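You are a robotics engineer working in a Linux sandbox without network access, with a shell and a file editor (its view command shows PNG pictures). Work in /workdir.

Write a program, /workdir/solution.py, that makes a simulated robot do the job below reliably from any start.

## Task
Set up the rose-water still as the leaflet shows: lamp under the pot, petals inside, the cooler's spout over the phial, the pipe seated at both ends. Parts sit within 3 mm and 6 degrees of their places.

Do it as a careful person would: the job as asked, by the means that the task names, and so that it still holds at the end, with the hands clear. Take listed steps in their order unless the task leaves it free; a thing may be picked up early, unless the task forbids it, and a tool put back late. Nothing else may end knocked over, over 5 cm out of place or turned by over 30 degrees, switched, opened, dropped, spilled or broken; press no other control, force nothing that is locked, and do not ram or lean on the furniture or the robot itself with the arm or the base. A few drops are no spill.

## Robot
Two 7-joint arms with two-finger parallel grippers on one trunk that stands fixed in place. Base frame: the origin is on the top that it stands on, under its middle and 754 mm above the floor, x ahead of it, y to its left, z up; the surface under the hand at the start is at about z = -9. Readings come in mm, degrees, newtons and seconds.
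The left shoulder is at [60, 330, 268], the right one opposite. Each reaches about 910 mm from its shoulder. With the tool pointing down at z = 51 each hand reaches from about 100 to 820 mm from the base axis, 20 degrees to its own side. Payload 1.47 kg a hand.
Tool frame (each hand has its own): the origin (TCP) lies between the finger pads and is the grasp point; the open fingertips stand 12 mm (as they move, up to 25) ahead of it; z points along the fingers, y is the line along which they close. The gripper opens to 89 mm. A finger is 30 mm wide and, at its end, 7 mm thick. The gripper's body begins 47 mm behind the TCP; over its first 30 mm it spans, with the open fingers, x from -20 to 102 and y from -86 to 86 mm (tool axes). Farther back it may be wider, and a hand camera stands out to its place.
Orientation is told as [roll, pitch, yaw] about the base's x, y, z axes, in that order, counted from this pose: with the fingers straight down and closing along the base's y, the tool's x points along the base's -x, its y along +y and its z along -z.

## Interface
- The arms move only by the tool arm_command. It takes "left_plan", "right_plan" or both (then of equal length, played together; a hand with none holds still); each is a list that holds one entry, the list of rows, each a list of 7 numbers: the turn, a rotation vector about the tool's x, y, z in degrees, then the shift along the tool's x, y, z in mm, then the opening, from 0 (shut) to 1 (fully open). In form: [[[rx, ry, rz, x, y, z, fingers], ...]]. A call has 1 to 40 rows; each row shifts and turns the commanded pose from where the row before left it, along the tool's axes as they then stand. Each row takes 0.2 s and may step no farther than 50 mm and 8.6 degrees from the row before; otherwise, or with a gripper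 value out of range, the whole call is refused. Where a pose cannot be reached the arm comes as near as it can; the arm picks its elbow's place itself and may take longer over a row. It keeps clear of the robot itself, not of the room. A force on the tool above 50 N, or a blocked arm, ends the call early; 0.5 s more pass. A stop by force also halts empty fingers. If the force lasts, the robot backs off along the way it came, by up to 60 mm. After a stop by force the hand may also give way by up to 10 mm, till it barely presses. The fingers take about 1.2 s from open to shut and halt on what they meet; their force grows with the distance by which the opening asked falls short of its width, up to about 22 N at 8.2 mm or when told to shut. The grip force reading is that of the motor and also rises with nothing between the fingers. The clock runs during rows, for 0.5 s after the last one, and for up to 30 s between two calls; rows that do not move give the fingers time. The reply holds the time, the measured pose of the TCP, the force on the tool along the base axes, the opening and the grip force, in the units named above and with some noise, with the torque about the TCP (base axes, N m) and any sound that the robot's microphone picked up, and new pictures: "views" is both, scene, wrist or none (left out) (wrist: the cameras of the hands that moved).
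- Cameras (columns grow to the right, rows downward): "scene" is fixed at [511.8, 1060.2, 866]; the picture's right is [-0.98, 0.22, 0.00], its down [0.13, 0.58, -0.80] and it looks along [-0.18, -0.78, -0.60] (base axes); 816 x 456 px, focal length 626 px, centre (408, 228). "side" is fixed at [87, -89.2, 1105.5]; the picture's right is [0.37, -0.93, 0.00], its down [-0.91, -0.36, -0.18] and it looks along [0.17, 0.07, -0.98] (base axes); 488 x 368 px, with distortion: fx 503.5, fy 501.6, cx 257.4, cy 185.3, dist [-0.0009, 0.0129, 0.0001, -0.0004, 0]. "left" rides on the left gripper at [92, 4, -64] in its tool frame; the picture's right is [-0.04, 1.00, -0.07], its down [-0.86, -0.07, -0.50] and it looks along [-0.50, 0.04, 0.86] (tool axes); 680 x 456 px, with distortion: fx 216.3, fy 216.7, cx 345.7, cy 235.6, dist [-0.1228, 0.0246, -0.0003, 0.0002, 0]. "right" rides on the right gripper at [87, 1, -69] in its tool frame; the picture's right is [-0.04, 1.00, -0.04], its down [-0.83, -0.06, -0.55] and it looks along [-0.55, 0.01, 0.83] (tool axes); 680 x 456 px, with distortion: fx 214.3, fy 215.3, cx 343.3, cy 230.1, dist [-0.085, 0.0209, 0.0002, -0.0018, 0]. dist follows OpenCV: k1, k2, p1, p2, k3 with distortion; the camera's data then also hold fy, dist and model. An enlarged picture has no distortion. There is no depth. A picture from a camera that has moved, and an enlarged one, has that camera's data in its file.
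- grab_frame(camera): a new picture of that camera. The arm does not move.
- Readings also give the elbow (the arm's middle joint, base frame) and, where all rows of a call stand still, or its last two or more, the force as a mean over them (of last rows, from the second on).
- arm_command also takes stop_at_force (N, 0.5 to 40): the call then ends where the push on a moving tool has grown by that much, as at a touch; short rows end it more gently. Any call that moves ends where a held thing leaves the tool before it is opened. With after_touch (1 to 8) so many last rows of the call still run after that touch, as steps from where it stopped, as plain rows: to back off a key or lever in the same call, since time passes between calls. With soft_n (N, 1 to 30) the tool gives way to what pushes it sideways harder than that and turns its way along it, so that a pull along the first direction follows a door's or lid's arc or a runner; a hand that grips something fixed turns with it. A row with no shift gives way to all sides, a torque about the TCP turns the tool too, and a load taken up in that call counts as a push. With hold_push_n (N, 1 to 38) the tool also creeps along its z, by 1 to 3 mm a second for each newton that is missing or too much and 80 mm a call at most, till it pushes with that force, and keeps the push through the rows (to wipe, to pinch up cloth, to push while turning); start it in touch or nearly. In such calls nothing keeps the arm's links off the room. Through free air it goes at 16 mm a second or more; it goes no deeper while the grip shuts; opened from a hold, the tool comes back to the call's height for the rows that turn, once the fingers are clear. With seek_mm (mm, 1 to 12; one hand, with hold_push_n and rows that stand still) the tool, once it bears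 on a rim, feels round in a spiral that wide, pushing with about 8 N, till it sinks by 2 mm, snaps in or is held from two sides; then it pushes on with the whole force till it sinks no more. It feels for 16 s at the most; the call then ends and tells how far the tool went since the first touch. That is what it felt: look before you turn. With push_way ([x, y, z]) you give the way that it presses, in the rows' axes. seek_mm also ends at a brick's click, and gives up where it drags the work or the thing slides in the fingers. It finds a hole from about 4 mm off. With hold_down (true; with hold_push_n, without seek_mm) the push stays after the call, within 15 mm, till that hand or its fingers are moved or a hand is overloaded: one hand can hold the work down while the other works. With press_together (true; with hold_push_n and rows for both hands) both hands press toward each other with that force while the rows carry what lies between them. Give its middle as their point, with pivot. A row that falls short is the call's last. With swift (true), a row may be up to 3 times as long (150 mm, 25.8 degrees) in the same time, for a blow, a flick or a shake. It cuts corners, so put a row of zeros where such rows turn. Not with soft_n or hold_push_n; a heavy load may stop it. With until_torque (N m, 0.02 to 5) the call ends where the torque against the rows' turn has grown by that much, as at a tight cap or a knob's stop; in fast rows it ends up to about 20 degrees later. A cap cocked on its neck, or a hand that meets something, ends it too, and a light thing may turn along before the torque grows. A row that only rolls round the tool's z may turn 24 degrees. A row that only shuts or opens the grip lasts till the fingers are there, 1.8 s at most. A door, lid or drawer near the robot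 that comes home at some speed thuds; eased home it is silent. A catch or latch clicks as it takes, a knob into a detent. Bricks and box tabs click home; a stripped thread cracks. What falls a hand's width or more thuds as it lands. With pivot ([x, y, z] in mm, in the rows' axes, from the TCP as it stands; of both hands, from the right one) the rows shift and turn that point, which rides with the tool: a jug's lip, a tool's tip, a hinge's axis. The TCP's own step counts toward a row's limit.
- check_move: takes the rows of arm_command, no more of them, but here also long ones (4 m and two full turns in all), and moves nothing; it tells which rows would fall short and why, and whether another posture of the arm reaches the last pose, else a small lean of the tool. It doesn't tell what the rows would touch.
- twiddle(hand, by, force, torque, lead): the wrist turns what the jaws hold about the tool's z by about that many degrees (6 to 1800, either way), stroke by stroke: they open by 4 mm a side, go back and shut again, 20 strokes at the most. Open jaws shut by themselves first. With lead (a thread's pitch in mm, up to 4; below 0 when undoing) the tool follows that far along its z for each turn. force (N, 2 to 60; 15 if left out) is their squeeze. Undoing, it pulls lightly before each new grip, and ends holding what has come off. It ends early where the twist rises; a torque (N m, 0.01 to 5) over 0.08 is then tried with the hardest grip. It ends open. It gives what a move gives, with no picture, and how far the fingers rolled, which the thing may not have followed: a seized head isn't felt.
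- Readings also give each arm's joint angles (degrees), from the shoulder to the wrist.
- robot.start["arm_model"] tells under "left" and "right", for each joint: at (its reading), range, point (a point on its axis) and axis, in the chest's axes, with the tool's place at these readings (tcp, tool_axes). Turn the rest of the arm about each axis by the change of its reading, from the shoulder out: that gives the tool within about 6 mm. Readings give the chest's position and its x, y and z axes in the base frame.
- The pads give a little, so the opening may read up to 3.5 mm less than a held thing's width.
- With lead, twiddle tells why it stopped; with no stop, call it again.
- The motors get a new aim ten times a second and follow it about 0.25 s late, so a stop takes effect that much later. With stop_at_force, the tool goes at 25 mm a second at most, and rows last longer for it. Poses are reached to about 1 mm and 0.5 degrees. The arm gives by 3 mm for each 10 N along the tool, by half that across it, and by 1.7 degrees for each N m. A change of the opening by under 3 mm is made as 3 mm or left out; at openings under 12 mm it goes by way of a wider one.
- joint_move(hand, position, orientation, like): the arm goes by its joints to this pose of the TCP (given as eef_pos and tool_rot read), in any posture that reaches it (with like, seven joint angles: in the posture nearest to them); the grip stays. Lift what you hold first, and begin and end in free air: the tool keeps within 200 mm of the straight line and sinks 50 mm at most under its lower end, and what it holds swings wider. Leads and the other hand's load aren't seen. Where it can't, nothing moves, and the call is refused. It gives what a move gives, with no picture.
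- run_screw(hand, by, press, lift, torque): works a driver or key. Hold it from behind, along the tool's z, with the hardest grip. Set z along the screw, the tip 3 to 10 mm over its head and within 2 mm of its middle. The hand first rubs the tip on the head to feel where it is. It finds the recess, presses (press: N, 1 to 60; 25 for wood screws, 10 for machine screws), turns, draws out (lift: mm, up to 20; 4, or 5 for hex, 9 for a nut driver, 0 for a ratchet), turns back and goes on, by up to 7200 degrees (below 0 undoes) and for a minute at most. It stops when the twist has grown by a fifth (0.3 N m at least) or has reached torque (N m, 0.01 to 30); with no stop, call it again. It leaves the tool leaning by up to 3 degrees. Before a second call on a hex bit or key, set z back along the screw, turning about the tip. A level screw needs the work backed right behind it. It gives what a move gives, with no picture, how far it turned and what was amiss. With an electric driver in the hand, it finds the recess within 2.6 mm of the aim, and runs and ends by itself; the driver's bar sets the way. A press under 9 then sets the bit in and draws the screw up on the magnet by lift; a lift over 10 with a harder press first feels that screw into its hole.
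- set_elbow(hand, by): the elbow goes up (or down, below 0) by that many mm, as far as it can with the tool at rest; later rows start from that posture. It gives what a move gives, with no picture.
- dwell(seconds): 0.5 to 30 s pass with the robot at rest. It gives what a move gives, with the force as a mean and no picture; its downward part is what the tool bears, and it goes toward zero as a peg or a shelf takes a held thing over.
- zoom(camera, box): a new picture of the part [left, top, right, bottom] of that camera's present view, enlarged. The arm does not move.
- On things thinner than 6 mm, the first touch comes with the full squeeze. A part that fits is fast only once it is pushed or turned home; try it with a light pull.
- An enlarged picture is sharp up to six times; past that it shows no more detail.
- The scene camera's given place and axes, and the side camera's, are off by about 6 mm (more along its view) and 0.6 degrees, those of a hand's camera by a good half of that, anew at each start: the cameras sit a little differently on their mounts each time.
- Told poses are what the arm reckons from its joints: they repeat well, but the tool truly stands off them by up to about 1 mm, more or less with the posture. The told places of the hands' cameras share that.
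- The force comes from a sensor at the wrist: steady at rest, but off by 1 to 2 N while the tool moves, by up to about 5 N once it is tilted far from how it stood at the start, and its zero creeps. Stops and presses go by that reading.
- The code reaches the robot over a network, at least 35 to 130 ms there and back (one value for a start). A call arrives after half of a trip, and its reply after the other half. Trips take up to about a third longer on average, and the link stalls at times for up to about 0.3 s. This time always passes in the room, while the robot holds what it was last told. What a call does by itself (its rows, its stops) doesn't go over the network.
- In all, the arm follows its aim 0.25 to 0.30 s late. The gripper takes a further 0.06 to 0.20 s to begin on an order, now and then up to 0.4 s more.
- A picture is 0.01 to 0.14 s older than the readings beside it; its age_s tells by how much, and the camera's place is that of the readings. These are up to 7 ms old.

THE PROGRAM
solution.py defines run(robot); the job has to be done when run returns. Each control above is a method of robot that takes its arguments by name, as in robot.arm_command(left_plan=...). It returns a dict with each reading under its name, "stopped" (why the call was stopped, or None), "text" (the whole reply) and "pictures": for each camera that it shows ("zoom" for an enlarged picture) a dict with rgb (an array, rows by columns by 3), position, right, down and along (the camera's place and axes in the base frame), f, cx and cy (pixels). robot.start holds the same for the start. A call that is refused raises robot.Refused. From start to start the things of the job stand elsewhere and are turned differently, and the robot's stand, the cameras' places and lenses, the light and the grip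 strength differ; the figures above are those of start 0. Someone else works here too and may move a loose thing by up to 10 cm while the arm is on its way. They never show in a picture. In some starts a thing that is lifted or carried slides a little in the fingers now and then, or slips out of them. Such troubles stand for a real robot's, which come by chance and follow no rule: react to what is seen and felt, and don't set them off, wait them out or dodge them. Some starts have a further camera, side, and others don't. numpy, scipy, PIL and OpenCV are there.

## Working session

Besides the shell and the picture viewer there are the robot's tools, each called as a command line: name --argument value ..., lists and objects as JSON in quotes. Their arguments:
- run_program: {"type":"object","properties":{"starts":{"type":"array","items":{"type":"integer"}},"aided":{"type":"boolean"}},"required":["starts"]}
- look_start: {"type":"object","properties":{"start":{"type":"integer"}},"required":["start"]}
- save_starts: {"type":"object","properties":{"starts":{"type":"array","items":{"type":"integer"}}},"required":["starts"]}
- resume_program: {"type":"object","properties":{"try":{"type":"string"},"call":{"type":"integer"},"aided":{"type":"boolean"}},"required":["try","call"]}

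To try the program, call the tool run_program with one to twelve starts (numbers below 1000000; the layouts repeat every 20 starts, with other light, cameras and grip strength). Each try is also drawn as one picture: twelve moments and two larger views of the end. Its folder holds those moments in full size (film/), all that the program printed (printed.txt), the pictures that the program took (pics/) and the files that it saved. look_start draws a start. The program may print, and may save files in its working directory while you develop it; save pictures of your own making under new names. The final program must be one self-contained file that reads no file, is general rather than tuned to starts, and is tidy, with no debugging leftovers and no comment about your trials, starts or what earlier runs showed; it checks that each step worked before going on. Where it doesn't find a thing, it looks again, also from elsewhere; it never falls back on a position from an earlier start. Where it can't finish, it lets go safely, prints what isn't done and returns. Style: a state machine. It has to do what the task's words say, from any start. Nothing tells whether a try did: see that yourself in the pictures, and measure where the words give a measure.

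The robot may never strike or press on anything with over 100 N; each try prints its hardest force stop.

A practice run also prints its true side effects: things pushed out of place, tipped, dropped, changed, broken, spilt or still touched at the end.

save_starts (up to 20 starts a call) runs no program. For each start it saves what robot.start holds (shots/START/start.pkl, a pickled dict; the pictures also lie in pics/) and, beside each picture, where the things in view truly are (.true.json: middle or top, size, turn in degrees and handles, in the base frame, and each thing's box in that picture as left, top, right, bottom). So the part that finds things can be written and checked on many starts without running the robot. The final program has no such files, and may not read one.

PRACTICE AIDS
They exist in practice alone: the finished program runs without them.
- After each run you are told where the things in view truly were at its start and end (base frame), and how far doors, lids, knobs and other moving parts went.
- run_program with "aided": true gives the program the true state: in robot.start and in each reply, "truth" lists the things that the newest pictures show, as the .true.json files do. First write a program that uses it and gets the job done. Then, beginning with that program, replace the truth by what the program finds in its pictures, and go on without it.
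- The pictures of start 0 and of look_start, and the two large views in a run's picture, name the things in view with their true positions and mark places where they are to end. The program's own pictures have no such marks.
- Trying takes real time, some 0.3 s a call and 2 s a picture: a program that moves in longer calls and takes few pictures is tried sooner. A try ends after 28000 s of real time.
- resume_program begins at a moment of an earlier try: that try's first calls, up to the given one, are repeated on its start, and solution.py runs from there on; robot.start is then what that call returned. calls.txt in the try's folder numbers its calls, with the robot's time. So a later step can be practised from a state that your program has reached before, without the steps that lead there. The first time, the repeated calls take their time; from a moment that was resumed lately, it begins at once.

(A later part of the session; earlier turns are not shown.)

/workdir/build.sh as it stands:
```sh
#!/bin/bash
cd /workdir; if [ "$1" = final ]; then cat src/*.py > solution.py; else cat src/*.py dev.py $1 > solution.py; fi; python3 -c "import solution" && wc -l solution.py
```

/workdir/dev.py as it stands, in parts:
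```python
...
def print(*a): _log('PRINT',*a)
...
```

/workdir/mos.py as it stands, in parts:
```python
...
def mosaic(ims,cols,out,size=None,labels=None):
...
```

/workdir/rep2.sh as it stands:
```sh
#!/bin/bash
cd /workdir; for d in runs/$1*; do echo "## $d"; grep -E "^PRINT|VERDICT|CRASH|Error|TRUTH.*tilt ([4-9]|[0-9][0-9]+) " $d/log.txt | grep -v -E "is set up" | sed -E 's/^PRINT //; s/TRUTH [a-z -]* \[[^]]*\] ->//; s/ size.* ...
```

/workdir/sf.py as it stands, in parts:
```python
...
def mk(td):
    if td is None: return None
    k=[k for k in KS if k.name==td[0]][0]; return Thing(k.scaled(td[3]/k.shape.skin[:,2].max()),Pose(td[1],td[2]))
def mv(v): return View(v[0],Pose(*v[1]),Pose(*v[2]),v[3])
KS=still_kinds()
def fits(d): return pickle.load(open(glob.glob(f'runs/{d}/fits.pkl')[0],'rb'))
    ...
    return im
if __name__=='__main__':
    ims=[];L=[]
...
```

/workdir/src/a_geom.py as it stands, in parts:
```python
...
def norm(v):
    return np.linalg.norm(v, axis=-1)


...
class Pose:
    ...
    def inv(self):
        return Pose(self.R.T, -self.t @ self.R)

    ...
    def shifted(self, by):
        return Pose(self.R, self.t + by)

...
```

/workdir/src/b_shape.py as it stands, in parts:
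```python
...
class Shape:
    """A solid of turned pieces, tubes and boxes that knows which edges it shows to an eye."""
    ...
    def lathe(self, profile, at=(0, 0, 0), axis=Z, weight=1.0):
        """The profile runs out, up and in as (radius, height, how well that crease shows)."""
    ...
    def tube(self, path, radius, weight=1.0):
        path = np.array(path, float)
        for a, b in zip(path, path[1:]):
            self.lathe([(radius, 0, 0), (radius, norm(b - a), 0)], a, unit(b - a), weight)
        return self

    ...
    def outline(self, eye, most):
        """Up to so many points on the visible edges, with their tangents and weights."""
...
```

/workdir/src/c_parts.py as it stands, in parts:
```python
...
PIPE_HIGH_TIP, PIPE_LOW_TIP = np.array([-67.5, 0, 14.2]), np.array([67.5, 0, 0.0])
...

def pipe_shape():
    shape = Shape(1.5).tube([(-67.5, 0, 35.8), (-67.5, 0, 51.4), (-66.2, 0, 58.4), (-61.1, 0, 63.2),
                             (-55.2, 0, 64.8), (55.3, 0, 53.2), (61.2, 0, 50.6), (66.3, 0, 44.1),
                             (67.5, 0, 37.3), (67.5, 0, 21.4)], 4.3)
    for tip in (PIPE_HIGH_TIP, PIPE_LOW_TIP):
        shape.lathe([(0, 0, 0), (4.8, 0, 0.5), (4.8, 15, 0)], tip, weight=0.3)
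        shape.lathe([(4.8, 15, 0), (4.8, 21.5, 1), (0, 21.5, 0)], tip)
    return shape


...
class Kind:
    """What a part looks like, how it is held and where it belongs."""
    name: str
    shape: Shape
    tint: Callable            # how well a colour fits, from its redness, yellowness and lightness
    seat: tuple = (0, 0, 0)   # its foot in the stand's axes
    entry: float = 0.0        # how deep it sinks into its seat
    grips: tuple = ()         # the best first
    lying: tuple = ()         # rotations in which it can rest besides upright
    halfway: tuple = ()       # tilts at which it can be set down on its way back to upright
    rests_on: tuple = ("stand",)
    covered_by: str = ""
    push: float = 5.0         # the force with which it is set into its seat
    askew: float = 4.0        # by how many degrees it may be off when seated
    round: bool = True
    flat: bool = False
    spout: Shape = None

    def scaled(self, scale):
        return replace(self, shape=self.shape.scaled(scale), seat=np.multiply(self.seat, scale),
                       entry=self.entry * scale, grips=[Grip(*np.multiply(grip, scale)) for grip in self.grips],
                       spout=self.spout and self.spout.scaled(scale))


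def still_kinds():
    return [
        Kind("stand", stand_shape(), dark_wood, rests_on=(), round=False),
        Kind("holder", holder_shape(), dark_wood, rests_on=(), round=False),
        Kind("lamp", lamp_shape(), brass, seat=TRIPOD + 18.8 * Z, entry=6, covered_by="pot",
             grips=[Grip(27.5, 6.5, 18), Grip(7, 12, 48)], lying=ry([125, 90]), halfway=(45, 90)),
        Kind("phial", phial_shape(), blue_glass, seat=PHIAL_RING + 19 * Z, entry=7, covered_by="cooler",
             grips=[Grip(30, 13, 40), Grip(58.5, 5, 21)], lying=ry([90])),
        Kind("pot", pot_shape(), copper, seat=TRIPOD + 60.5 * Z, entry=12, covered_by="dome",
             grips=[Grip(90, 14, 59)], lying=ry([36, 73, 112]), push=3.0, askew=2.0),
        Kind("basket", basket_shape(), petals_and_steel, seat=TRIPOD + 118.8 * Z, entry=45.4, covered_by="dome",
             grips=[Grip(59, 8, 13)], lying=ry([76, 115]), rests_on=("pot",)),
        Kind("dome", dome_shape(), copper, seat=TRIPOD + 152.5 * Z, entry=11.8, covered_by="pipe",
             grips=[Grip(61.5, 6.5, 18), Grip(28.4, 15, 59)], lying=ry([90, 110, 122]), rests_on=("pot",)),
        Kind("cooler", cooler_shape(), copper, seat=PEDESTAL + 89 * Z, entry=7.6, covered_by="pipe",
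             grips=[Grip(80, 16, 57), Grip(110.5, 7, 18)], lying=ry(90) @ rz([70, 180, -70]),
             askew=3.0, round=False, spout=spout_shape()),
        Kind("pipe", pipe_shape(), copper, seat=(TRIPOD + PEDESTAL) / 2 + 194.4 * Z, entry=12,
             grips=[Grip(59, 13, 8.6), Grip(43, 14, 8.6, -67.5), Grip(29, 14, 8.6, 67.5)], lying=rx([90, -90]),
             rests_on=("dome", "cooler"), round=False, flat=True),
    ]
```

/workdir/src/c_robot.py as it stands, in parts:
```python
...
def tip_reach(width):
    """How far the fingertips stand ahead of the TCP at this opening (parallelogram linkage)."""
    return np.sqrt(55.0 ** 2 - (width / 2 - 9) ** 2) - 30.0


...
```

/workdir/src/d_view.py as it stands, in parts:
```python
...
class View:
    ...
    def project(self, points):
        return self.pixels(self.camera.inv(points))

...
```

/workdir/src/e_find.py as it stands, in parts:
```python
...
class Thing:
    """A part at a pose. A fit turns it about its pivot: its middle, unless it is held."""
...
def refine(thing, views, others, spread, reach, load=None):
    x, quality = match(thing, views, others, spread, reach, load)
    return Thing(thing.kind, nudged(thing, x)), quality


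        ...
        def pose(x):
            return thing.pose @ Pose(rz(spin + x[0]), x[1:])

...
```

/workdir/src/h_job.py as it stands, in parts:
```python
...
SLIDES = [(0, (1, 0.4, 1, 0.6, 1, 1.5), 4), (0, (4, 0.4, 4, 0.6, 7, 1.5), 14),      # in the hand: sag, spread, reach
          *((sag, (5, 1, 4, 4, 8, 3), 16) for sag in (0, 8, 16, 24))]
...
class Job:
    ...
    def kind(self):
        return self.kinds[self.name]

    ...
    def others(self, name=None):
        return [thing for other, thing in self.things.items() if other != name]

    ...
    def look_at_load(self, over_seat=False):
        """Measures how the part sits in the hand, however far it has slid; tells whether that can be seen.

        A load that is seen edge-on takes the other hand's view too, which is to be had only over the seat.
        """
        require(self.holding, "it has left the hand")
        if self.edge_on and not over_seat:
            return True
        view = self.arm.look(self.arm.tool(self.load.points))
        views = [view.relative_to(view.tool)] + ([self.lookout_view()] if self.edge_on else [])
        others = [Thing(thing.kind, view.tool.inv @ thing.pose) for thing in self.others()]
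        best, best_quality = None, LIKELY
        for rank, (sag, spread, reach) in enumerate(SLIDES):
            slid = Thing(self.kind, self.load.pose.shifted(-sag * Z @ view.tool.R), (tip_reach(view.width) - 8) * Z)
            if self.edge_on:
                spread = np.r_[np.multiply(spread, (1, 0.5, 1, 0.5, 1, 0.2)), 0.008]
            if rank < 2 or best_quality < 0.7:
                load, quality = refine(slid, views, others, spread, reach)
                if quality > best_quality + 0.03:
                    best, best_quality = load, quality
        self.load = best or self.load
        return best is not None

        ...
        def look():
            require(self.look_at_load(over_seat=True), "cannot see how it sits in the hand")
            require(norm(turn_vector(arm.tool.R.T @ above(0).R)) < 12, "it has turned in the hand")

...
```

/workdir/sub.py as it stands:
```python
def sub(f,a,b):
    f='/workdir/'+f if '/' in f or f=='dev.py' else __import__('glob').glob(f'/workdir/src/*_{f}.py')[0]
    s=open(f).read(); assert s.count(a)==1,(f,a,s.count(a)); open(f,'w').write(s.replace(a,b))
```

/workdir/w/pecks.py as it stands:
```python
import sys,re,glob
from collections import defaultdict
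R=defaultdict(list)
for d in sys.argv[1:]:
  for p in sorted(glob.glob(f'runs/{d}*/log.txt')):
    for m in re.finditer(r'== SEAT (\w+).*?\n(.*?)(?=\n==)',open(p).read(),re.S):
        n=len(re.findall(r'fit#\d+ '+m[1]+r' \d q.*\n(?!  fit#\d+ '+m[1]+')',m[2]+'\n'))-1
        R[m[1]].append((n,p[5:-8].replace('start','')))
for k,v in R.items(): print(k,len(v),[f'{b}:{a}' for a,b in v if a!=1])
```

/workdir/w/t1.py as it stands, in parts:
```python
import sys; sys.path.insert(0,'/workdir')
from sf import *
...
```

```bash
cd /workdir && cat > w/tload3.py <<'E'
import sys; sys.path.insert(0,'/workdir')
from sf import *
def held(w,sp=1.5):
    shape = Shape(sp).tube([(-67.5, 0, 35.8), (-67.5, 0, 51.4), (-66.2, 0, 58.4), (-61.1, 0, 63.2),
                             (-55.2, 0, 64.8), (55.3, 0, 53.2), (61.2, 0, 50.6), (66.3, 0, 44.1),
                             (67.5, 0, 37.3), (67.5, 0, 21.4)], 4.3)
    for tip in (PIPE_HIGH_TIP, PIPE_LOW_TIP):
        shape.lathe([(0, 0, 0), (4.8, 0, 0.5), (4.8, 21.5, 1), (0, 21.5, 0)], tip, weight=w)
    return shape
def proc(t,views,others,down,roll):
    best,bq=None,.45
    for rank,(sl,sp,re) in enumerate(SLIDES):
        sp=np.r_[sp[0],.3,sp[2],roll,sp[4],.3,.008]
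        if rank<2 or bq<.7:
            l,q=refine(Thing(t.kind,t.pose.shifted(sl*down),(tip_reach(views[0].width)-8)*Z),views,others,sp,re)
            if q>bq+.03: best,bq=l,q
    return best,bq
def data():
    try: return pickle.load(open('w/pipeviews.pkl','rb'))
    except OSError: pass
    D=[]
    for p in sorted(glob.glob(f'runs/02[0-9]*/fits.pkl')):
        F=pickle.load(open(p,'rb')); G=[(i,f) for i,f in enumerate(F) if f[0][0]=='pipe' and len(f[2])==2 and f[5] is not None and tuple(f[5])==(1,.4,1,.6,1,1.5) and abs(f[0][1][1,1])>.7]
        if len(G)>1: D.append((p[5:-9].replace('start',''),G[0][1][0],G[1][1],F[G[1][0]-2:G[1][0]]))
    pickle.dump(D,open('w/pipeviews.pkl','wb')); return D
def cropv(v,t,tip,k,n=200):
    s=t.kind.shape.skin[:,2].max()/KS[-1].shape.skin[:,2].max()
    c=v.project(t.pose((tip+10*Z)*s)); k=k/v.focal[0]*norm(t.pose(tip*s)-v.camera.t); M=np.array([[k,0,n/2-k*c[0]],[0,k,n/2-k*c[1]]],float)
    im=cv2.warpAffine((255*(v.rgb[...,::-1]/255.)**.7).astype(np.uint8),M,(n,n),flags=cv2.INTER_CUBIC)
    P,T,w=t.kind.shape.outline(t.pose.inv(v.camera.t),900); W=t.pose(P)
    for p in v.project(W)@M[:,:2].T+M[:,2]: cv2.circle(im,tuple(int(x) for x in p*16),9,(0,255,0),-1,cv2.LINE_AA,4)
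    return im
if __name__=='__main__':
  ims=[];L=[]
  for name,t0,f,_ in data():
    t=mk(t0); s=t0[3]/KS[-1].shape.skin[:,2].max(); views=[mv(v) for v in f[2]]; others=[mk(o) for o in f[3]]
    for v in views: v.most_drift=0
    o=name
    for w,roll in ((.6,1.5),(2,1.5),(4,1.5)):
        l,q=proc(Thing(replace(t.kind,shape=held(w).scaled(s)),t.pose),views,others,-others[0].pose.R[:,2],roll)
        tip=max((PIPE_HIGH_TIP,PIPE_LOW_TIP),key=lambda p:t.pose(p)[0])
        o+=f' |q{q:.2f} '+(str((l.pose(tip*s)-t.pose(tip*s)).round(1)) if l else '-')
    print(o,flush=True)
    if l: ims.append(cropv(views[0],l,tip,7)); L.append(name)
  mosaic(ims,7,'w/m.png',labels=L)
E
OMP_NUM_THREADS=1 python3 w/tload3.py
```

```text
020_65 |q0.78 [-1.6 -0.8  1.2] |q0.76 [-1.5 -0.9  1.1] |q0.75 [-1.5 -0.9  0.9]
020_67 |q0.81 [-1.1  0.3  0.9] |q0.79 [-1.1  0.4  0.8] |q0.77 [-1.1  0.4  0.8]
020_68 |q0.72 [-1.5 -0.9 -0.6] |q0.74 [-1.1 -1.9 -0.6] |q0.74 [-1.  -1.9 -0.8]
020_70 |q0.66 [-0.9  0.7 -1.7] |q0.68 [-1.2 -1.  -1.7] |q0.67 [-1.5 -0.7 -1.7]
020_71 |q0.84 [-0.4  0.   0.3] |q0.81 [-0.4  0.1  0.2] |q0.79 [-0.4  0.1  0.2]
020_73 |q0.60 [-0.9 -0.5  1.3] |q0.60 [-1.9  0.5  1.4] |q0.64 [-3.5  0.4  1.5]
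020_77 |q0.63 [ 0.1 -0.1  1.3] |q0.62 [-0.7 -0.   1.7] |q0.61 [-0.7  0.   1.6]
020_79 |q0.77 [-1.8 -0.2  1.8] |q0.79 [-1.5 -0.1  1.9] |q0.79 [-1.5 -0.   1.9]
020_80 |q0.75 [-1.4 -0.7 -1.2] |q0.70 [-1.5 -0.8 -1. ] |q0.67 [-1.5 -0.8 -1. ]
020_86 |q0.75 [-0.3  0.2 -0.2] |q0.76 [-0.3  0.4 -0.3] |q0.77 [-0.3  0.5 -0.3]
020_89 |q0.67 [-1.3  1.3  1.1] |q0.61 [-1.2  0.2  1.4] |q0.58 [-1.3  0.3  1.8]
022_82 |q0.71 [-1.6 -0.2  0.1] |q0.69 [-1.5  0.  -0.2] |q0.71 [-1.5 -0.  -0.2]
023_95 |q0.71 [ 0.1 -0.5  1.1] |q0.68 [-0.6 -0.1  0.8] |q0.67 [-0.6 -0.1  0.8]
024_100 |q0.66 [-3.3 -0.9 -0.9] |q0.67 [-3.5 -0.7 -0.6] |q0.67 [-3.5 -0.7 -0.5]
024_101 |q0.69 [ 0.2 -0.1  5.9] |q0.68 [ 0.2 -0.3  5.8] |q0.70 [ 0.2 -0.4  5.7]
024_102 |q0.66 [-0.5 -0.6 -3.3] |q0.67 [-0.4 -1.1 -3.5] |q0.68 [ 0.8 -0.7 -4.3]
024_103 |q0.75 [-0.6 -1.5  0.6] |q0.77 [-0.5 -1.5  0.5] |q0.78 [-0.5 -1.5  0.5]
024_104 |q0.71 [-1.9 -0.6  2.4] |q0.69 [-1.9 -1.6  1.8] |q0.68 [-2.  -1.6  1.7]
024_105 |q0.68 [-0.4 -1.6  1.4] |q0.61 [ 0.5 -1.6  0.8] |q0.69 [-0.5 -2.7  0.7]
024_106 |q0.75 [-2.9 -0.1 -2.9] |q0.76 [-3.  -0.2 -3. ] |q0.77 [-3.1 -0.2 -3. ]
024_107 |q0.76 [-0.7 -0.8 -7.6] |q0.74 [-0.6 -0.9 -7.7] |q0.72 [-0.6 -0.9 -7.8]
024_108 |q0.75 [-0.9  0.4  0.1] |q0.74 [-0.8  0.3 -0.1] |q0.75 [-0.8  0.3 -0.2]
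024_109 |q0.71 [ 0.  -0.1 -0. ] |q0.67 [ 0.  -0.8 -0.3] |q0.64 [ 0.  -0.7 -0.3]
024_110 |q0.78 [ 0.3 -0.1  0.2] |q0.77 [0.4 0.  0.1] |q0.78 [0.4 0.1 0. ]
024_111 |q0.82 [-1.3 -0.3  8.8] |q0.78 [-1.3 -0.2  8.8] |q0.77 [-1.3 -0.2  8.8]
```

View /workdir/w/m.png

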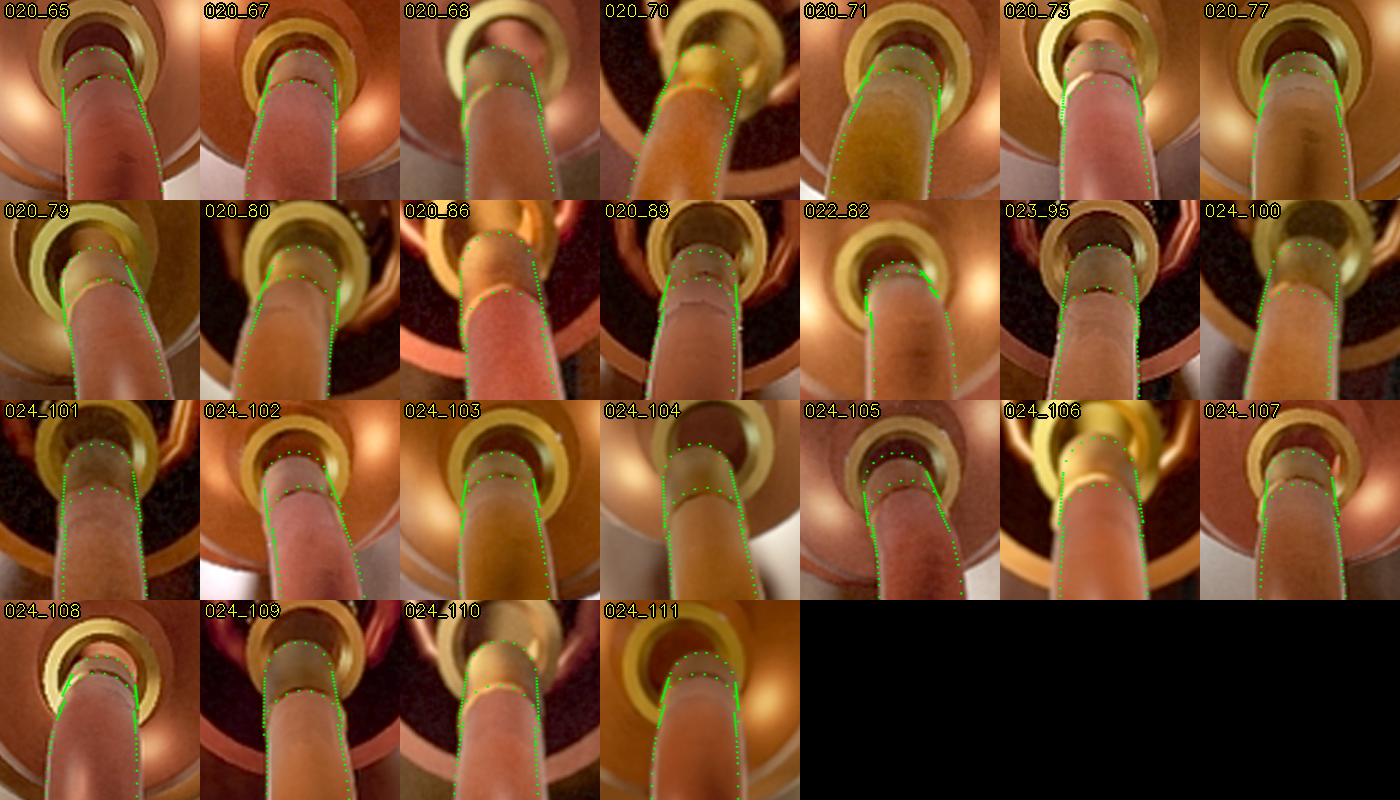

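```bash
cd /workdir && python3 - <<'E'
from sub import sub
sub('parts','''def pipe_shape():
''','''def pipe_shape(tip_weight):
''')
sub('parts','''(4.8, 15, 0)], tip, weight=0.3)''','''(4.8, 15, 0)], tip, weight=tip_weight)''')
sub('parts','''(0, 21.5, 0)], tip)''','''(0, 21.5, 0)], tip, weight=max(tip_weight, 1))''')
sub('parts','''    spout: Shape = None
''','''    spout: Shape = None
    in_hand: Shape = None     # its shape with the weight on the ends that go into the seat
''')
sub('parts','''                       spout=self.spout and self.spout.scaled(scale))''','''                       spout=self.spout and self.spout.scaled(scale),
                       in_hand=self.in_hand and self.in_hand.scaled(scale))''')
sub('parts','''Kind("pipe", pipe_shape(), copper''','''Kind("pipe", pipe_shape(0.3), copper''')
sub('parts','''round=False, flat=True),''','''round=False, flat=True, in_hand=pipe_shape(2)),''')
sub('job','''        view = self.arm.look(self.arm.tool(self.load.points))
''','''        kind, points = replace(self.kind, shape=self.kind.in_hand or self.kind.shape), self.load.points
        view = self.arm.look(self.arm.tool(points[points[:, 0] > 0] if self.edge_on else points))
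''')
sub('job','''            slid = Thing(self.kind, self.load''','''            slid = Thing(kind, self.load''')
sub('job','''                spread = np.r_[np.multiply(spread, (1, 0.5, 1, 0.5, 1, 0.2)), 0.008]
''','''                spread = (spread[0], 0.3, spread[2], max(spread[3], 1.5), spread[4], 0.3, 0.008)
''')
E
./build.sh; grep -n "" runs/024_start111/calls.txt | sed -n '1,3p'; for s in 111 104 105; do t=$(grep -m1 "== LOCATE pipe" runs/024_start$s/log.txt); echo $s $t; done; sed -n '/== SEAT pipe/,$p' runs/022_start82/log.txt | head -30 | cut -c1-150 | sed 's/stopped in row.*/STOP/'
```

```text
1846 solution.py
1:1 3.7 s joint_move
2:2 4.8 s dwell
3:3 8.3 s joint_move
111 == LOCATE pipe t=466.5 real=766
104 == LOCATE pipe t=423.0 real=709
105 == LOCATE pipe t=439.2 real=758
== SEAT pipe t=1652.1 real=2019
  fit#343 pipe 1 q 0.81 dx [-0.27 -0.13  0.    0.02  0.02  0.32]  at [  6.32 -54.55  23.12] tilt 90.4 yaw 5.7
  fit#344 pipe 1 q 0.83 dx [-0.21 -0.11  1.    0.02  1.08  0.36]  at [  6.41 -54.53  24.09] tilt 90.3 yaw 5.8
  follow r 2 -> [298.5 -53.2 256.1] err [ 0.18 -0.42  0.54] 0.3d w 8.4 F [ 0.3  1.3 -0.6] 
  fit#345 pipe 1 q 0.83 dx [ 0.   -0.03 -0.01 -0.02  0.08  0.11]  at [  6.39 -54.57  23.12] tilt 90.4 yaw 5.8
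  fit#346 pipe 1 q 0.84 dx [ 0.05 -0.03 -0.06  0.01  0.19  0.16]  at [  6.46 -54.57  23.04] tilt 90.4 yaw 5.9
  fit#347 dome 1 q 0.68 dx [-0.06  0.15 -0.04  0.    0.    0.  ]  at [358.46 -24.72 139.24] tilt 1.9 
  fit#348 cooler 1 q 0.92 dx [-0.33  0.16  0.07  0.    0.    0.  ]  at [231.69 -35.73  78.89] tilt 0.4 yaw -174.4
  follow r 1 -> [298.7 -53.2 251.6] err [ 0.59 -0.58 -0.  ] 0.3d w 8.4 F [ 0.4  1.2 -0.4] 
  follow r 1 -> [297.8 -52.7 248. ] err [-0.33 -0.08  0.4 ] 0.3d w 8.4 F [ 0.4  1.1 -0.3] 
  follow r 1 -> [297.7 -52.7 244.7] err [-0.56 -0.1  18.37] 0.4d w 8.4 F [-0.2  1.4  2. ] STOP
  follow r 1 -> [298.3 -52.7 255.6] err [0.67 0.01 0.05] 0.1d w 8.4 F [ 0.3  1.3 -0.8] 
  fit#349 pipe 1 q 0.84 dx [ 0.04 -0.06 -0.14  0.01  0.15  0.09]  at [  6.48 -54.63  22.96] tilt 90.4 yaw 5.9
  fit#350 pipe 1 q 0.84 dx [ 0.1  -0.06 -0.36  0.02  0.11  0.08]  at [  6.54 -54.63  22.75] tilt 90.4 yaw 5.9
  fit#351 dome 1 q 0.69 dx [ 0.07  0.02 -0.03  0.    0.    0.  ]  at [358.53 -24.69 139.21] tilt 1.9 
  fit#352 cooler 1 q 0.92 dx [0.07 0.09 0.04 0.   0.   0.  ]  at [231.76 -35.65  78.93] tilt 0.4 yaw -174.4
  follow r 1 -> [299.9 -52.3 251.5] err [ 0.5  -0.11 -0.16] 0.5d w 8.4 F [ 0.5  1.1 -0.7] 
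  follow r 1 -> [299.3 -51.9 247.5] err [-0.13  0.28 -0.16] 0.5d w 8.4 F [ 0.5  1.5 -0.5] 
  follow r 1 -> [299.1 -52.3 245.2] err [-0.46 -0.13 18.8 ] 0.1d w 8.4 F [0.4 1.5 0.7] STOP
  follow r 1 -> [299.4 -52.3 255.1] err [ 0.36  0.01 -0.53] 0.1d w 8.4 F [ 0.5  1.4 -0.8] 
  fit#353 pipe 1 q 0.85 dx [ 0.01  0.    0.01  0.03 -0.01 -0.09]  at [  6.44 -54.63  22.96] tilt 90.4 yaw 5.8
  fit#354 pipe 1 q 0.84 dx [ 0.    0.    0.01  0.03  0.   -0.09]  at [  6.44 -54.63  22.96] tilt 90.4 yaw 5.8
  fit#355 dome 1 q 0.66 dx [-0.01 -0.26 -0.07  0.    0.    0.  ]  at [358.52 -24.95 139.14] tilt 1.9 
  fit#356 cooler 1 q 0.93 dx [ 0.11 -0.15 -0.06  0.    0.    0.  ]  at [231.87 -35.8   78.86] tilt 0.4 yaw -174.4
  follow r 1 -> [297.8 -52.3 251.6] err [0.87 0.61 0.02] 0.1d w 8.4 F [ 0.3  1.1 -0.5] 
  follow r 1 -> [297.1 -53.3 247.9] err [ 0.14 -0.39  0.32] 0.4d w 8.4 F [ 0.4  1.4 -0.4] 
  follow r 1 -> [297.1 -53.1 244.9] err [ 0.01 -0.2  18.59] 0.4d w 8.4 F [0.5 1.2 0.4] STOP
  follow r 1 -> [298.1 -52.8 255.9] err [1.07 0.31 0.27] 0.7d w 8.4 F [ 0.4  1.4 -0.8] 
  fit#357 pipe 1 q 0.84 dx [-0.    0.01 -0.18  0.07 -0.04  0.09]  at [  6.49 -54.62  22.74] tilt 90.3 yaw 5.9
  fit#358 pipe 1 q 0.84 dx [ 0.02  0.01 -0.34  0.07 -0.11  0.1 ]  at [  6.52 -54.62  22.59] tilt 90.3 yaw 5.9
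```

```bash
cd /workdir && python3 - <<'E'
from sub import sub
sub('job','(4, 0.4, 4, 0.6, 7, 1.5), 14),      #','(4, 0.4, 4, 2, 7, 1.5), 14),        #')
E
./build.sh
```

```text
1846 solution.py
```

run_program --starts '[104,111,112,113,114,115,116,117,118,119,78,125]' --aided true

```text
start 104: the program ran to its end; ended at 515 s after 382 calls; force stops 0; side effects: none; picture: runs/025_start104/film.png
truly, at the start (base frame, mm): still stand middle [327.0, 74.0, 39.0], turned 161.0 degrees; spirit lamp middle [262.0, 478.0, 20.0], turned -94.0 degrees; blue phial middle [189.0, -321.0, 24.0], turned 85.0 degrees; copper still pot middle [451.0, 488.0, 51.0], turned -117.0 degrees; petal basket middle [314.0, 382.0, 33.0], turned 59.0 degrees; onion dome middle [340.0, 288.0, 34.0], turned -65.0 degrees; coil cooler middle [316.0, -150.0, 57.0], turned -171.0 degrees; swan-neck pipe middle [423.0, -211.0, 35.0], turned -88.0 degrees; pipe board middle [338.0, -213.0, 11.0], turned -88.0 degrees; still leaflet middle [617.0, 66.0, 125.0], turned -93.0 degrees; pot board middle [352.0, 389.0, -3.0], turned -91.0 degrees
truly, at the end (base frame, mm): still stand middle [327.0, 74.0, 39.0], turned 161.0 degrees; spirit lamp middle [404.0, 48.0, 29.0], turned -139.0 degrees; blue phial middle [226.0, 109.0, 41.0], turned 82.0 degrees; copper still pot middle [404.0, 49.0, 101.0], turned 164.0 degrees; petal basket middle [403.0, 49.0, 138.0], turned 10.0 degrees; onion dome middle [403.0, 49.0, 171.0], turned -98.0 degrees; coil cooler middle [265.0, 95.0, 133.0], turned 162.0 degrees; swan-neck pipe middle [342.0, 69.0, 210.0], turned 161.0 degrees

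start 111: the program ran to its end; ended at 504 s after 367 calls; force stops 0; side effects: none; picture: runs/025_start111/film.png
truly, at the start (base frame, mm): still stand middle [336.0, 88.0, 45.0], turned -156.0 degrees; spirit lamp middle [217.0, 466.0, 26.0], turned 37.0 degrees; blue phial middle [275.0, -370.0, 31.0], turned 82.0 degrees; copper still pot middle [403.0, 463.0, 58.0], turned 127.0 degrees; petal basket middle [234.0, 323.0, 39.0], turned 1.0 degrees; onion dome middle [392.0, 296.0, 40.0], turned -92.0 degrees; coil cooler middle [347.0, -172.0, 64.0], turned -46.0 degrees; swan-neck pipe middle [451.0, -193.0, 41.0], turned -83.0 degrees; pipe board middle [365.0, -203.0, 17.0], turned -83.0 degrees; still leaflet middle [628.0, 136.0, 124.0], turned -86.0 degrees; pot board middle [338.0, 387.0, 3.0], turned -94.0 degrees
truly, at the end (base frame, mm): still stand middle [336.0, 88.0, 45.0], turned -156.0 degrees; spirit lamp middle [411.0, 121.0, 35.0], turned -103.0 degrees; blue phial middle [237.0, 43.0, 48.0], turned 136.0 degrees; copper still pot middle [411.0, 121.0, 108.0], turned 75.0 degrees; petal basket middle [412.0, 121.0, 146.0], turned 54.0 degrees; onion dome middle [411.0, 121.0, 179.0], turned -129.0 degrees; coil cooler middle [275.0, 61.0, 141.0], turned -156.0 degrees; swan-neck pipe middle [351.0, 94.0, 219.0], turned -156.0 degrees

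start 112: the program ran to its end; ended at 505 s after 366 calls; force stops 0; side effects: none; picture: runs/025_start112/film.png
truly, at the start (base frame, mm): still stand middle [255.0, -40.0, 43.0], turned -92.0 degrees; spirit lamp middle [175.0, 280.0, 25.0], turned 151.0 degrees; blue phial middle [249.0, -403.0, 37.0], turned -56.0 degrees; copper still pot middle [368.0, 361.0, 55.0], turned 127.0 degrees; petal basket middle [262.0, 261.0, 38.0], turned -108.0 degrees; onion dome middle [326.0, 255.0, 39.0], turned 85.0 degrees; coil cooler middle [317.0, -244.0, 61.0], turned 173.0 degrees; swan-neck pipe middle [417.0, -282.0, 40.0], turned -81.0 degrees; still leaflet middle [591.0, 55.0, 125.0], turned -82.0 degrees; pipe board middle [334.0, -295.0, 16.0], turned -81.0 degrees; pot board middle [307.0, 299.0, 3.0], turned -83.0 degrees; small yellow t-shirt middle [563.0, 395.0, 31.0], its own corners (two of the hem, then the upper outer ends) [[642.0, 406.0, 1.0], [571.0, 392.0, 1.0], [507.0, 490.0, 0.0], [624.0, 323.0, 0.0]], the middle of its top edge [478.0, 411.0, 4.0], 20% lying open
truly, at the end (base frame, mm): still stand middle [255.0, -40.0, 43.0], turned -92.0 degrees; spirit lamp middle [258.0, 38.0, 34.0], turned 149.0 degrees; blue phial middle [252.0, -142.0, 46.0], turned 46.0 degrees; copper still pot middle [257.0, 39.0, 103.0], turned 65.0 degrees; petal basket middle [258.0, 38.0, 139.0], turned -139.0 degrees; onion dome middle [257.0, 39.0, 172.0], turned 54.0 degrees; coil cooler middle [254.0, -102.0, 135.0], turned -91.0 degrees; swan-neck pipe middle [256.0, -24.0, 210.0], turned -92.0 degrees

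start 113: the program ran to its end; ended at 514 s after 382 calls; force stops 0; side effects: none; picture: runs/025_start113/film.png
truly, at the start (base frame, mm): still stand middle [243.0, -17.0, 41.0], turned -118.0 degrees; spirit lamp middle [186.0, 346.0, 21.0], turned -32.0 degrees; blue phial middle [286.0, -433.0, 34.0], turned -60.0 degrees; copper still pot middle [325.0, 325.0, 53.0], turned -51.0 degrees; petal basket middle [212.0, 161.0, 30.0], turned -144.0 degrees; onion dome middle [300.0, 224.0, 35.0], turned -7.0 degrees; coil cooler middle [330.0, -249.0, 59.0], turned 37.0 degrees; swan-neck pipe middle [431.0, -307.0, 37.0], turned -79.0 degrees; still leaflet middle [591.0, 14.0, 127.0], turned -81.0 degrees; pipe board middle [347.0, -324.0, 12.0], turned -79.0 degrees; pot board middle [305.0, 290.0, -1.0], turned -88.0 degrees; small yellow t-shirt middle [547.0, 378.0, 27.0], its own corners (two of the hem, then the upper outer ends) [[625.0, 390.0, -4.0], [554.0, 375.0, -4.0], [489.0, 472.0, -4.0], [608.0, 306.0, -4.0]], the middle of its top edge [462.0, 394.0, 0.0], 20% lying open
truly, at the end (base frame, mm): still stand middle [243.0, -17.0, 41.0], turned -118.0 degrees; spirit lamp middle [281.0, 55.0, 31.0], turned -124.0 degrees; blue phial middle [192.0, -111.0, 43.0], turned 22.0 degrees; copper still pot middle [281.0, 55.0, 103.0], turned -94.0 degrees; petal basket middle [282.0, 54.0, 140.0], turned -96.0 degrees; onion dome middle [282.0, 54.0, 174.0], turned -35.0 degrees; coil cooler middle [211.0, -75.0, 136.0], turned -119.0 degrees; swan-neck pipe middle [251.0, -3.0, 213.0], turned -119.0 degrees

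start 114: the program ran to its end; ended at 517 s after 359 calls; force stops 0; side effects: none; picture: runs/025_start114/film.png
truly, at the start (base frame, mm): still stand middle [251.0, 82.0, 43.0], turned 81.0 degrees; spirit lamp middle [207.0, 477.0, 26.0], turned 50.0 degrees; blue phial middle [256.0, -277.0, 37.0], turned 49.0 degrees; copper still pot middle [329.0, 455.0, 56.0], turned 103.0 degrees; petal basket middle [181.0, 312.0, 38.0], turned 26.0 degrees; onion dome middle [282.0, 343.0, 39.0], turned 47.0 degrees; coil cooler middle [372.0, -128.0, 61.0], turned -13.0 degrees; swan-neck pipe middle [441.0, -210.0, 40.0], turned -80.0 degrees; still leaflet middle [587.0, 127.0, 130.0], turned -82.0 degrees; pipe board middle [358.0, -225.0, 16.0], turned -80.0 degrees; pot board middle [280.0, 383.0, 3.0], turned -84.0 degrees; small yellow t-shirt middle [534.0, 482.0, 31.0], its own corners (two of the hem, then the upper outer ends) [[612.0, 495.0, 0.0], [541.0, 479.0, 0.0], [474.0, 574.0, 0.0], [597.0, 411.0, 0.0]], the middle of its top edge [448.0, 495.0, 4.0], 20% lying open
truly, at the end (base frame, mm): still stand middle [251.0, 82.0, 43.0], turned 81.0 degrees; spirit lamp middle [238.0, 4.0, 34.0], turned -49.0 degrees; blue phial middle [268.0, 185.0, 46.0], turned 115.0 degrees; copper still pot middle [238.0, 4.0, 104.0], turned 19.0 degrees; petal basket middle [238.0, 4.0, 140.0], turned -40.0 degrees; onion dome middle [238.0, 3.0, 173.0], turned -12.0 degrees; coil cooler middle [261.0, 145.0, 136.0], turned 81.0 degrees; swan-neck pipe middle [248.0, 65.0, 211.0], turned 81.0 degrees

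start 115: the program ran to its end; ended at 1018 s after 605 calls; force stops 0; side effects: none; picture: runs/025_start115/film.png
truly, at the start (base frame, mm): still stand middle [277.0, 94.0, 40.0], turned -14.0 degrees; spirit lamp middle [201.0, 363.0, 22.0], turned -128.0 degrees; blue phial middle [187.0, -422.0, 26.0], turned -176.0 degrees; copper still pot middle [388.0, 444.0, 53.0], turned -61.0 degrees; petal basket middle [244.0, 268.0, 35.0], turned 88.0 degrees; onion dome middle [297.0, 332.0, 36.0], turned 144.0 degrees; coil cooler middle [302.0, -186.0, 59.0], turned 84.0 degrees; swan-neck pipe middle [414.0, -261.0, 37.0], turned -85.0 degrees; still leaflet middle [570.0, 34.0, 126.0], turned -88.0 degrees; pipe board middle [329.0, -268.0, 13.0], turned -85.0 degrees; pot board middle [301.0, 339.0, -1.0], turned -87.0 degrees
truly, at the end (base frame, mm): still stand middle [277.0, 94.0, 40.0], turned -14.0 degrees; spirit lamp middle [199.0, 114.0, 31.0], turned 128.0 degrees; blue phial middle [380.0, 68.0, 43.0], turned -146.0 degrees; copper still pot middle [358.0, 268.0, 53.0], turned -99.0 degrees; petal basket middle [359.0, 267.0, 90.0], turned 94.0 degrees; onion dome middle [359.0, 268.0, 123.0], turned 133.0 degrees; coil cooler middle [340.0, 79.0, 135.0], turned -12.0 degrees; swan-neck pipe middle [459.0, -257.0, 7.0], turned -117.0 degrees

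start 116: the program ran to its end; ended at 516 s after 373 calls; force stops 0; side effects: none; picture: runs/025_start116/film.png
truly, at the start (base frame, mm): still stand middle [297.0, 35.0, 42.0], turned 4.0 degrees; spirit lamp middle [142.0, 424.0, 20.0], turned 158.0 degrees; blue phial middle [302.0, -337.0, 35.0], turned -31.0 degrees; copper still pot middle [321.0, 441.0, 54.0], turned 76.0 degrees; petal basket middle [273.0, 322.0, 36.0], turned -34.0 degrees; onion dome middle [344.0, 216.0, 37.0], turned -146.0 degrees; coil cooler middle [356.0, -172.0, 61.0], turned 45.0 degrees; swan-neck pipe middle [457.0, -272.0, 38.0], turned -80.0 degrees; still leaflet middle [596.0, 52.0, 119.0], turned -86.0 degrees; pipe board middle [371.0, -287.0, 14.0], turned -80.0 degrees; pot board middle [305.0, 326.0, 0.0], turned -85.0 degrees; small yellow t-shirt middle [556.0, 409.0, 28.0], its own corners (two of the hem, then the upper outer ends) [[635.0, 420.0, -2.0], [563.0, 406.0, -2.0], [499.0, 503.0, -3.0], [617.0, 337.0, -3.0]], the middle of its top edge [471.0, 425.0, 1.0], 20% lying open
truly, at the end (base frame, mm): still stand middle [297.0, 35.0, 42.0], turned 4.0 degrees; spirit lamp middle [215.0, 28.0, 32.0], turned 28.0 degrees; blue phial middle [405.0, 43.0, 45.0], turned -12.0 degrees; copper still pot middle [215.0, 28.0, 105.0], turned -10.0 degrees; petal basket middle [215.0, 28.0, 142.0], turned -90.0 degrees; onion dome middle [216.0, 30.0, 176.0], turned -171.0 degrees; coil cooler middle [363.0, 40.0, 138.0], turned 6.0 degrees; swan-neck pipe middle [281.0, 34.0, 216.0], turned 4.0 degrees

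start 117: the program ran to its end; ended at 602 s after 409 calls; force stops 0; side effects: none; picture: runs/025_start117/film.png
truly, at the start (base frame, mm): still stand middle [257.0, -91.0, 42.0], turned 163.0 degrees; spirit lamp middle [301.0, 290.0, 22.0], turned -82.0 degrees; blue phial middle [231.0, -434.0, 35.0], turned 68.0 degrees; copper still pot middle [392.0, 346.0, 54.0], turned -78.0 degrees; petal basket middle [237.0, 192.0, 35.0], turned 8.0 degrees; onion dome middle [335.0, 207.0, 36.0], turned -179.0 degrees; coil cooler middle [333.0, -317.0, 61.0], turned -153.0 degrees; swan-neck pipe middle [427.0, -335.0, 38.0], turned -78.0 degrees; still leaflet middle [595.0, 16.0, 124.0], turned -86.0 degrees; pipe board middle [341.0, -354.0, 13.0], turned -78.0 degrees; pot board middle [330.0, 249.0, -1.0], turned -92.0 degrees
truly, at the end (base frame, mm): still stand middle [257.0, -91.0, 42.0], turned 163.0 degrees; spirit lamp middle [337.0, -115.0, 32.0], turned -128.0 degrees; blue phial middle [152.0, -59.0, 45.0], turned 113.0 degrees; copper still pot middle [337.0, -115.0, 106.0], turned -125.0 degrees; petal basket middle [337.0, -116.0, 144.0], turned -9.0 degrees; onion dome middle [337.0, -115.0, 178.0], turned 158.0 degrees; coil cooler middle [192.0, -71.0, 140.0], turned 162.0 degrees; swan-neck pipe middle [273.0, -96.0, 219.0], turned 163.0 degrees

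start 118: the program ran to its end; ended at 564 s after 385 calls; force stops 0; side effects: none; picture: runs/025_start118/film.png
truly, at the start (base frame, mm): still stand middle [197.0, -23.0, 36.0], turned 118.0 degrees; spirit lamp middle [219.0, 279.0, 17.0], turned -116.0 degrees; blue phial middle [185.0, -405.0, 30.0], turned 62.0 degrees; copper still pot middle [344.0, 382.0, 48.0], turned -103.0 degrees; petal basket middle [288.0, 188.0, 30.0], turned 5.0 degrees; onion dome middle [338.0, 242.0, 31.0], turned 92.0 degrees; coil cooler middle [309.0, -266.0, 55.0], turned -162.0 degrees; swan-neck pipe middle [384.0, -331.0, 32.0], turned -95.0 degrees; still leaflet middle [591.0, -25.0, 119.0], turned -92.0 degrees; pipe board middle [298.0, -322.0, 8.0], turned -95.0 degrees; pot board middle [323.0, 307.0, -6.0], turned -79.0 degrees; small yellow t-shirt middle [613.0, 322.0, 22.0], its own corners (two of the hem, then the upper outer ends) [[692.0, 320.0, -8.0], [620.0, 318.0, -8.0], [572.0, 424.0, -8.0], [662.0, 241.0, -8.0]], the middle of its top edge [532.0, 352.0, -4.0], 20% lying open
truly, at the end (base frame, mm): still stand middle [197.0, -23.0, 36.0], turned 118.0 degrees; spirit lamp middle [235.0, -95.0, 27.0], turned 152.0 degrees; blue phial middle [147.0, 72.0, 39.0], turned 60.0 degrees; copper still pot middle [235.0, -95.0, 99.0], turned -121.0 degrees; petal basket middle [234.0, -94.0, 136.0], turned -57.0 degrees; onion dome middle [233.0, -95.0, 169.0], turned 27.0 degrees; coil cooler middle [167.0, 36.0, 132.0], turned 117.0 degrees; swan-neck pipe middle [203.0, -37.0, 209.0], turned 117.0 degrees

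start 119: the program ran to its end; ended at 541 s after 369 calls; force stops 0; side effects: none; picture: runs/025_start119/film.png
truly, at the start (base frame, mm): still stand middle [275.0, -44.0, 40.0], turned -90.0 degrees; spirit lamp middle [210.0, 317.0, 21.0], turned -165.0 degrees; blue phial middle [229.0, -359.0, 33.0], turned 71.0 degrees; copper still pot middle [367.0, 344.0, 52.0], turned 81.0 degrees; petal basket middle [183.0, 250.0, 34.0], turned -177.0 degrees; onion dome middle [279.0, 181.0, 35.0], turned -112.0 degrees; coil cooler middle [272.0, -254.0, 59.0], turned -28.0 degrees; swan-neck pipe middle [353.0, -326.0, 36.0], turned -87.0 degrees; still leaflet middle [557.0, -41.0, 119.0], turned -90.0 degrees; pipe board middle [265.0, -330.0, 11.0], turned -87.0 degrees
truly, at the end (base frame, mm): still stand middle [275.0, -44.0, 40.0], turned -90.0 degrees; spirit lamp middle [276.0, 39.0, 30.0], turned 28.0 degrees; blue phial middle [275.0, -152.0, 42.0], turned 144.0 degrees; copper still pot middle [276.0, 39.0, 103.0], turned 20.0 degrees; petal basket middle [276.0, 39.0, 141.0], turned 167.0 degrees; onion dome middle [275.0, 39.0, 175.0], turned -127.0 degrees; coil cooler middle [275.0, -111.0, 136.0], turned -90.0 degrees; swan-neck pipe middle [275.0, -27.0, 215.0], turned -90.0 degrees

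start 78: the program ran to its end; ended at 605 s after 418 calls; force stops 0; side effects: none; picture: runs/025_start78/film.png
truly, at the start (base frame, mm): still stand middle [197.0, -23.0, 36.0], turned 118.0 degrees; spirit lamp middle [219.0, 279.0, 17.0], turned -116.0 degrees; blue phial middle [185.0, -405.0, 30.0], turned 62.0 degrees; copper still pot middle [344.0, 382.0, 48.0], turned -103.0 degrees; petal basket middle [288.0, 188.0, 30.0], turned 5.0 degrees; onion dome middle [338.0, 242.0, 31.0], turned 92.0 degrees; coil cooler middle [309.0, -266.0, 55.0], turned -162.0 degrees; swan-neck pipe middle [384.0, -331.0, 32.0], turned -95.0 degrees; still leaflet middle [591.0, -25.0, 119.0], turned -92.0 degrees; pipe board middle [298.0, -322.0, 8.0], turned -95.0 degrees
truly, at the end (base frame, mm): still stand middle [197.0, -23.0, 36.0], turned 118.0 degrees; spirit lamp middle [235.0, -95.0, 27.0], turned 166.0 degrees; blue phial middle [146.0, 72.0, 39.0], turned 51.0 degrees; copper still pot middle [234.0, -95.0, 99.0], turned 179.0 degrees; petal basket middle [235.0, -95.0, 136.0], turned -27.0 degrees; onion dome middle [235.0, -96.0, 169.0], turned 27.0 degrees; coil cooler middle [166.0, 35.0, 132.0], turned 118.0 degrees; swan-neck pipe middle [205.0, -38.0, 209.0], turned 118.0 degrees

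start 125: the program ran to its end; ended at 508 s after 360 calls; force stops 0; side effects: none; picture: runs/025_start125/film.png
truly, at the start (base frame, mm): still stand middle [321.0, 4.0, 37.0], turned 156.0 degrees; spirit lamp middle [219.0, 417.0, 19.0], turned -142.0 degrees; blue phial middle [303.0, -307.0, 31.0], turned 60.0 degrees; copper still pot middle [440.0, 415.0, 50.0], turned 90.0 degrees; petal basket middle [246.0, 295.0, 32.0], turned -144.0 degrees; onion dome middle [362.0, 282.0, 33.0], turned -11.0 degrees; coil cooler middle [332.0, -204.0, 56.0], turned -26.0 degrees; swan-neck pipe middle [398.0, -238.0, 34.0], turned -98.0 degrees; pipe board middle [314.0, -226.0, 10.0], turned -98.0 degrees; still leaflet middle [613.0, 38.0, 116.0], turned -90.0 degrees; pot board middle [361.0, 378.0, -3.0], turned -96.0 degrees
truly, at the end (base frame, mm): still stand middle [321.0, 4.0, 37.0], turned 156.0 degrees; spirit lamp middle [395.0, -30.0, 28.0], turned 148.0 degrees; blue phial middle [225.0, 48.0, 40.0], turned -175.0 degrees; copper still pot middle [394.0, -29.0, 99.0], turned 50.0 degrees; petal basket middle [395.0, -30.0, 135.0], turned 177.0 degrees; onion dome middle [394.0, -30.0, 168.0], turned -36.0 degrees; coil cooler middle [263.0, 31.0, 131.0], turned 155.0 degrees; swan-neck pipe middle [336.0, -3.0, 207.0], turned 155.0 degrees
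```

```bash
cd /workdir && ./rep2.sh 025 14 130; python3 w/pecks.py 025
```

```text
## runs/025_start104
VERDICT lamp:0.3/0 phial:1.2/0 pot:0.9/1 basket:1.2/1 dome:1.2/1 cooler:0.7/1 pipe:1.1/0 OK t=514.6
## runs/025_start111
VERDICT lamp:0.9/0 phial:0.8/0 pot:1.1/0 basket:1.7/0 dome:1.1/0 cooler:0.7/0 pipe:1.1/0 OK t=503.4
## runs/025_start112
VERDICT lamp:1/0 phial:1.5/0 pot:0.8/0 basket:0.9/0 dome:1.7/0 cooler:1.6/1 pipe:1/0 OK t=505
## runs/025_start113
phial: the move was stopped in row 9 (right hand): the held thing left the tool; the commanded pose is now the measured one
VERDICT lamp:0.6/0 phial:0.6/0 pot:0.7/1 basket:0.8/1 dome:1.3/1 cooler:1/1 pipe:0.8/1 OK t=514.4
## runs/025_start114
VERDICT lamp:0.8/0 phial:0.7/0 pot:0.8/1 basket:0.5/1 dome:1.4/1 cooler:0.6/0 pipe:0.9/0 OK t=516.7
## runs/025_start115
   [199, 115, 102] yaw -152 tilt 6
   [197, 111, 139] yaw 41 tilt 6
   [183, 87, 181] yaw 95 tilt 49
   [195, 109, 172] yaw 81 tilt 6
pipe: the dome is not where it was
   [459, -257, 7] yaw -117 tilt 90
pot: it has moved
   [197, 111, 165] yaw 41 tilt 6
   [196, 109, 198] yaw 80 tilt 6
pot: the stand is not where it was
      2 pot: it is no longer where it was
      3 pot: cannot find: pot
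pot: it is no longer where it was
Not done, not in place: pot, basket, dome, pipe.
## runs/025_start116
pipe: it does not seem to sit in its place
VERDICT lamp:1.4/0 phial:0.8/0 pot:1.5/1 basket:1.4/1 dome:1.3/1 cooler:0.5/2 pipe:0.9/0 OK t=516.2
## runs/025_start117
dome: no longer where last seen: dome
VERDICT lamp:0.3/0 phial:0.8/0 pot:0.6/0 basket:1/0 dome:0.3/0 cooler:0.9/1 pipe:0.5/0 OK t=601.8
## runs/025_start118
VERDICT lamp:1/0 phial:0.6/0 pot:1.3/1 basket:1.6/1 dome:2.2/1 cooler:1.6/1 pipe:2.1/1 OK t=563.5
## runs/025_start119
VERDICT lamp:0.4/0 phial:1.5/0 pot:0.4/1 basket:0.4/1 dome:1.1/1 cooler:1/1 pipe:0.3/1 OK t=541
## runs/025_start125
VERDICT lamp:1.8/0 phial:0.9/0 pot:1.4/0 basket:1.8/0 dome:1.7/0 cooler:1/1 pipe:0.8/1 OK t=508.3
## runs/025_start78
cooler: it does not seem to sit in its place
VERDICT lamp:1.1/0 phial:1.4/0 pot:1.5/0 basket:1/0 dome:1.4/0 cooler:1.2/0 pipe:0.8/0 OK t=604.7
lamp 12 ['025_113:2']
phial 12 ['025_111:2']
pot 12 []
basket 12 []
dome 12 []
cooler 13 []
pipe 11 []
```

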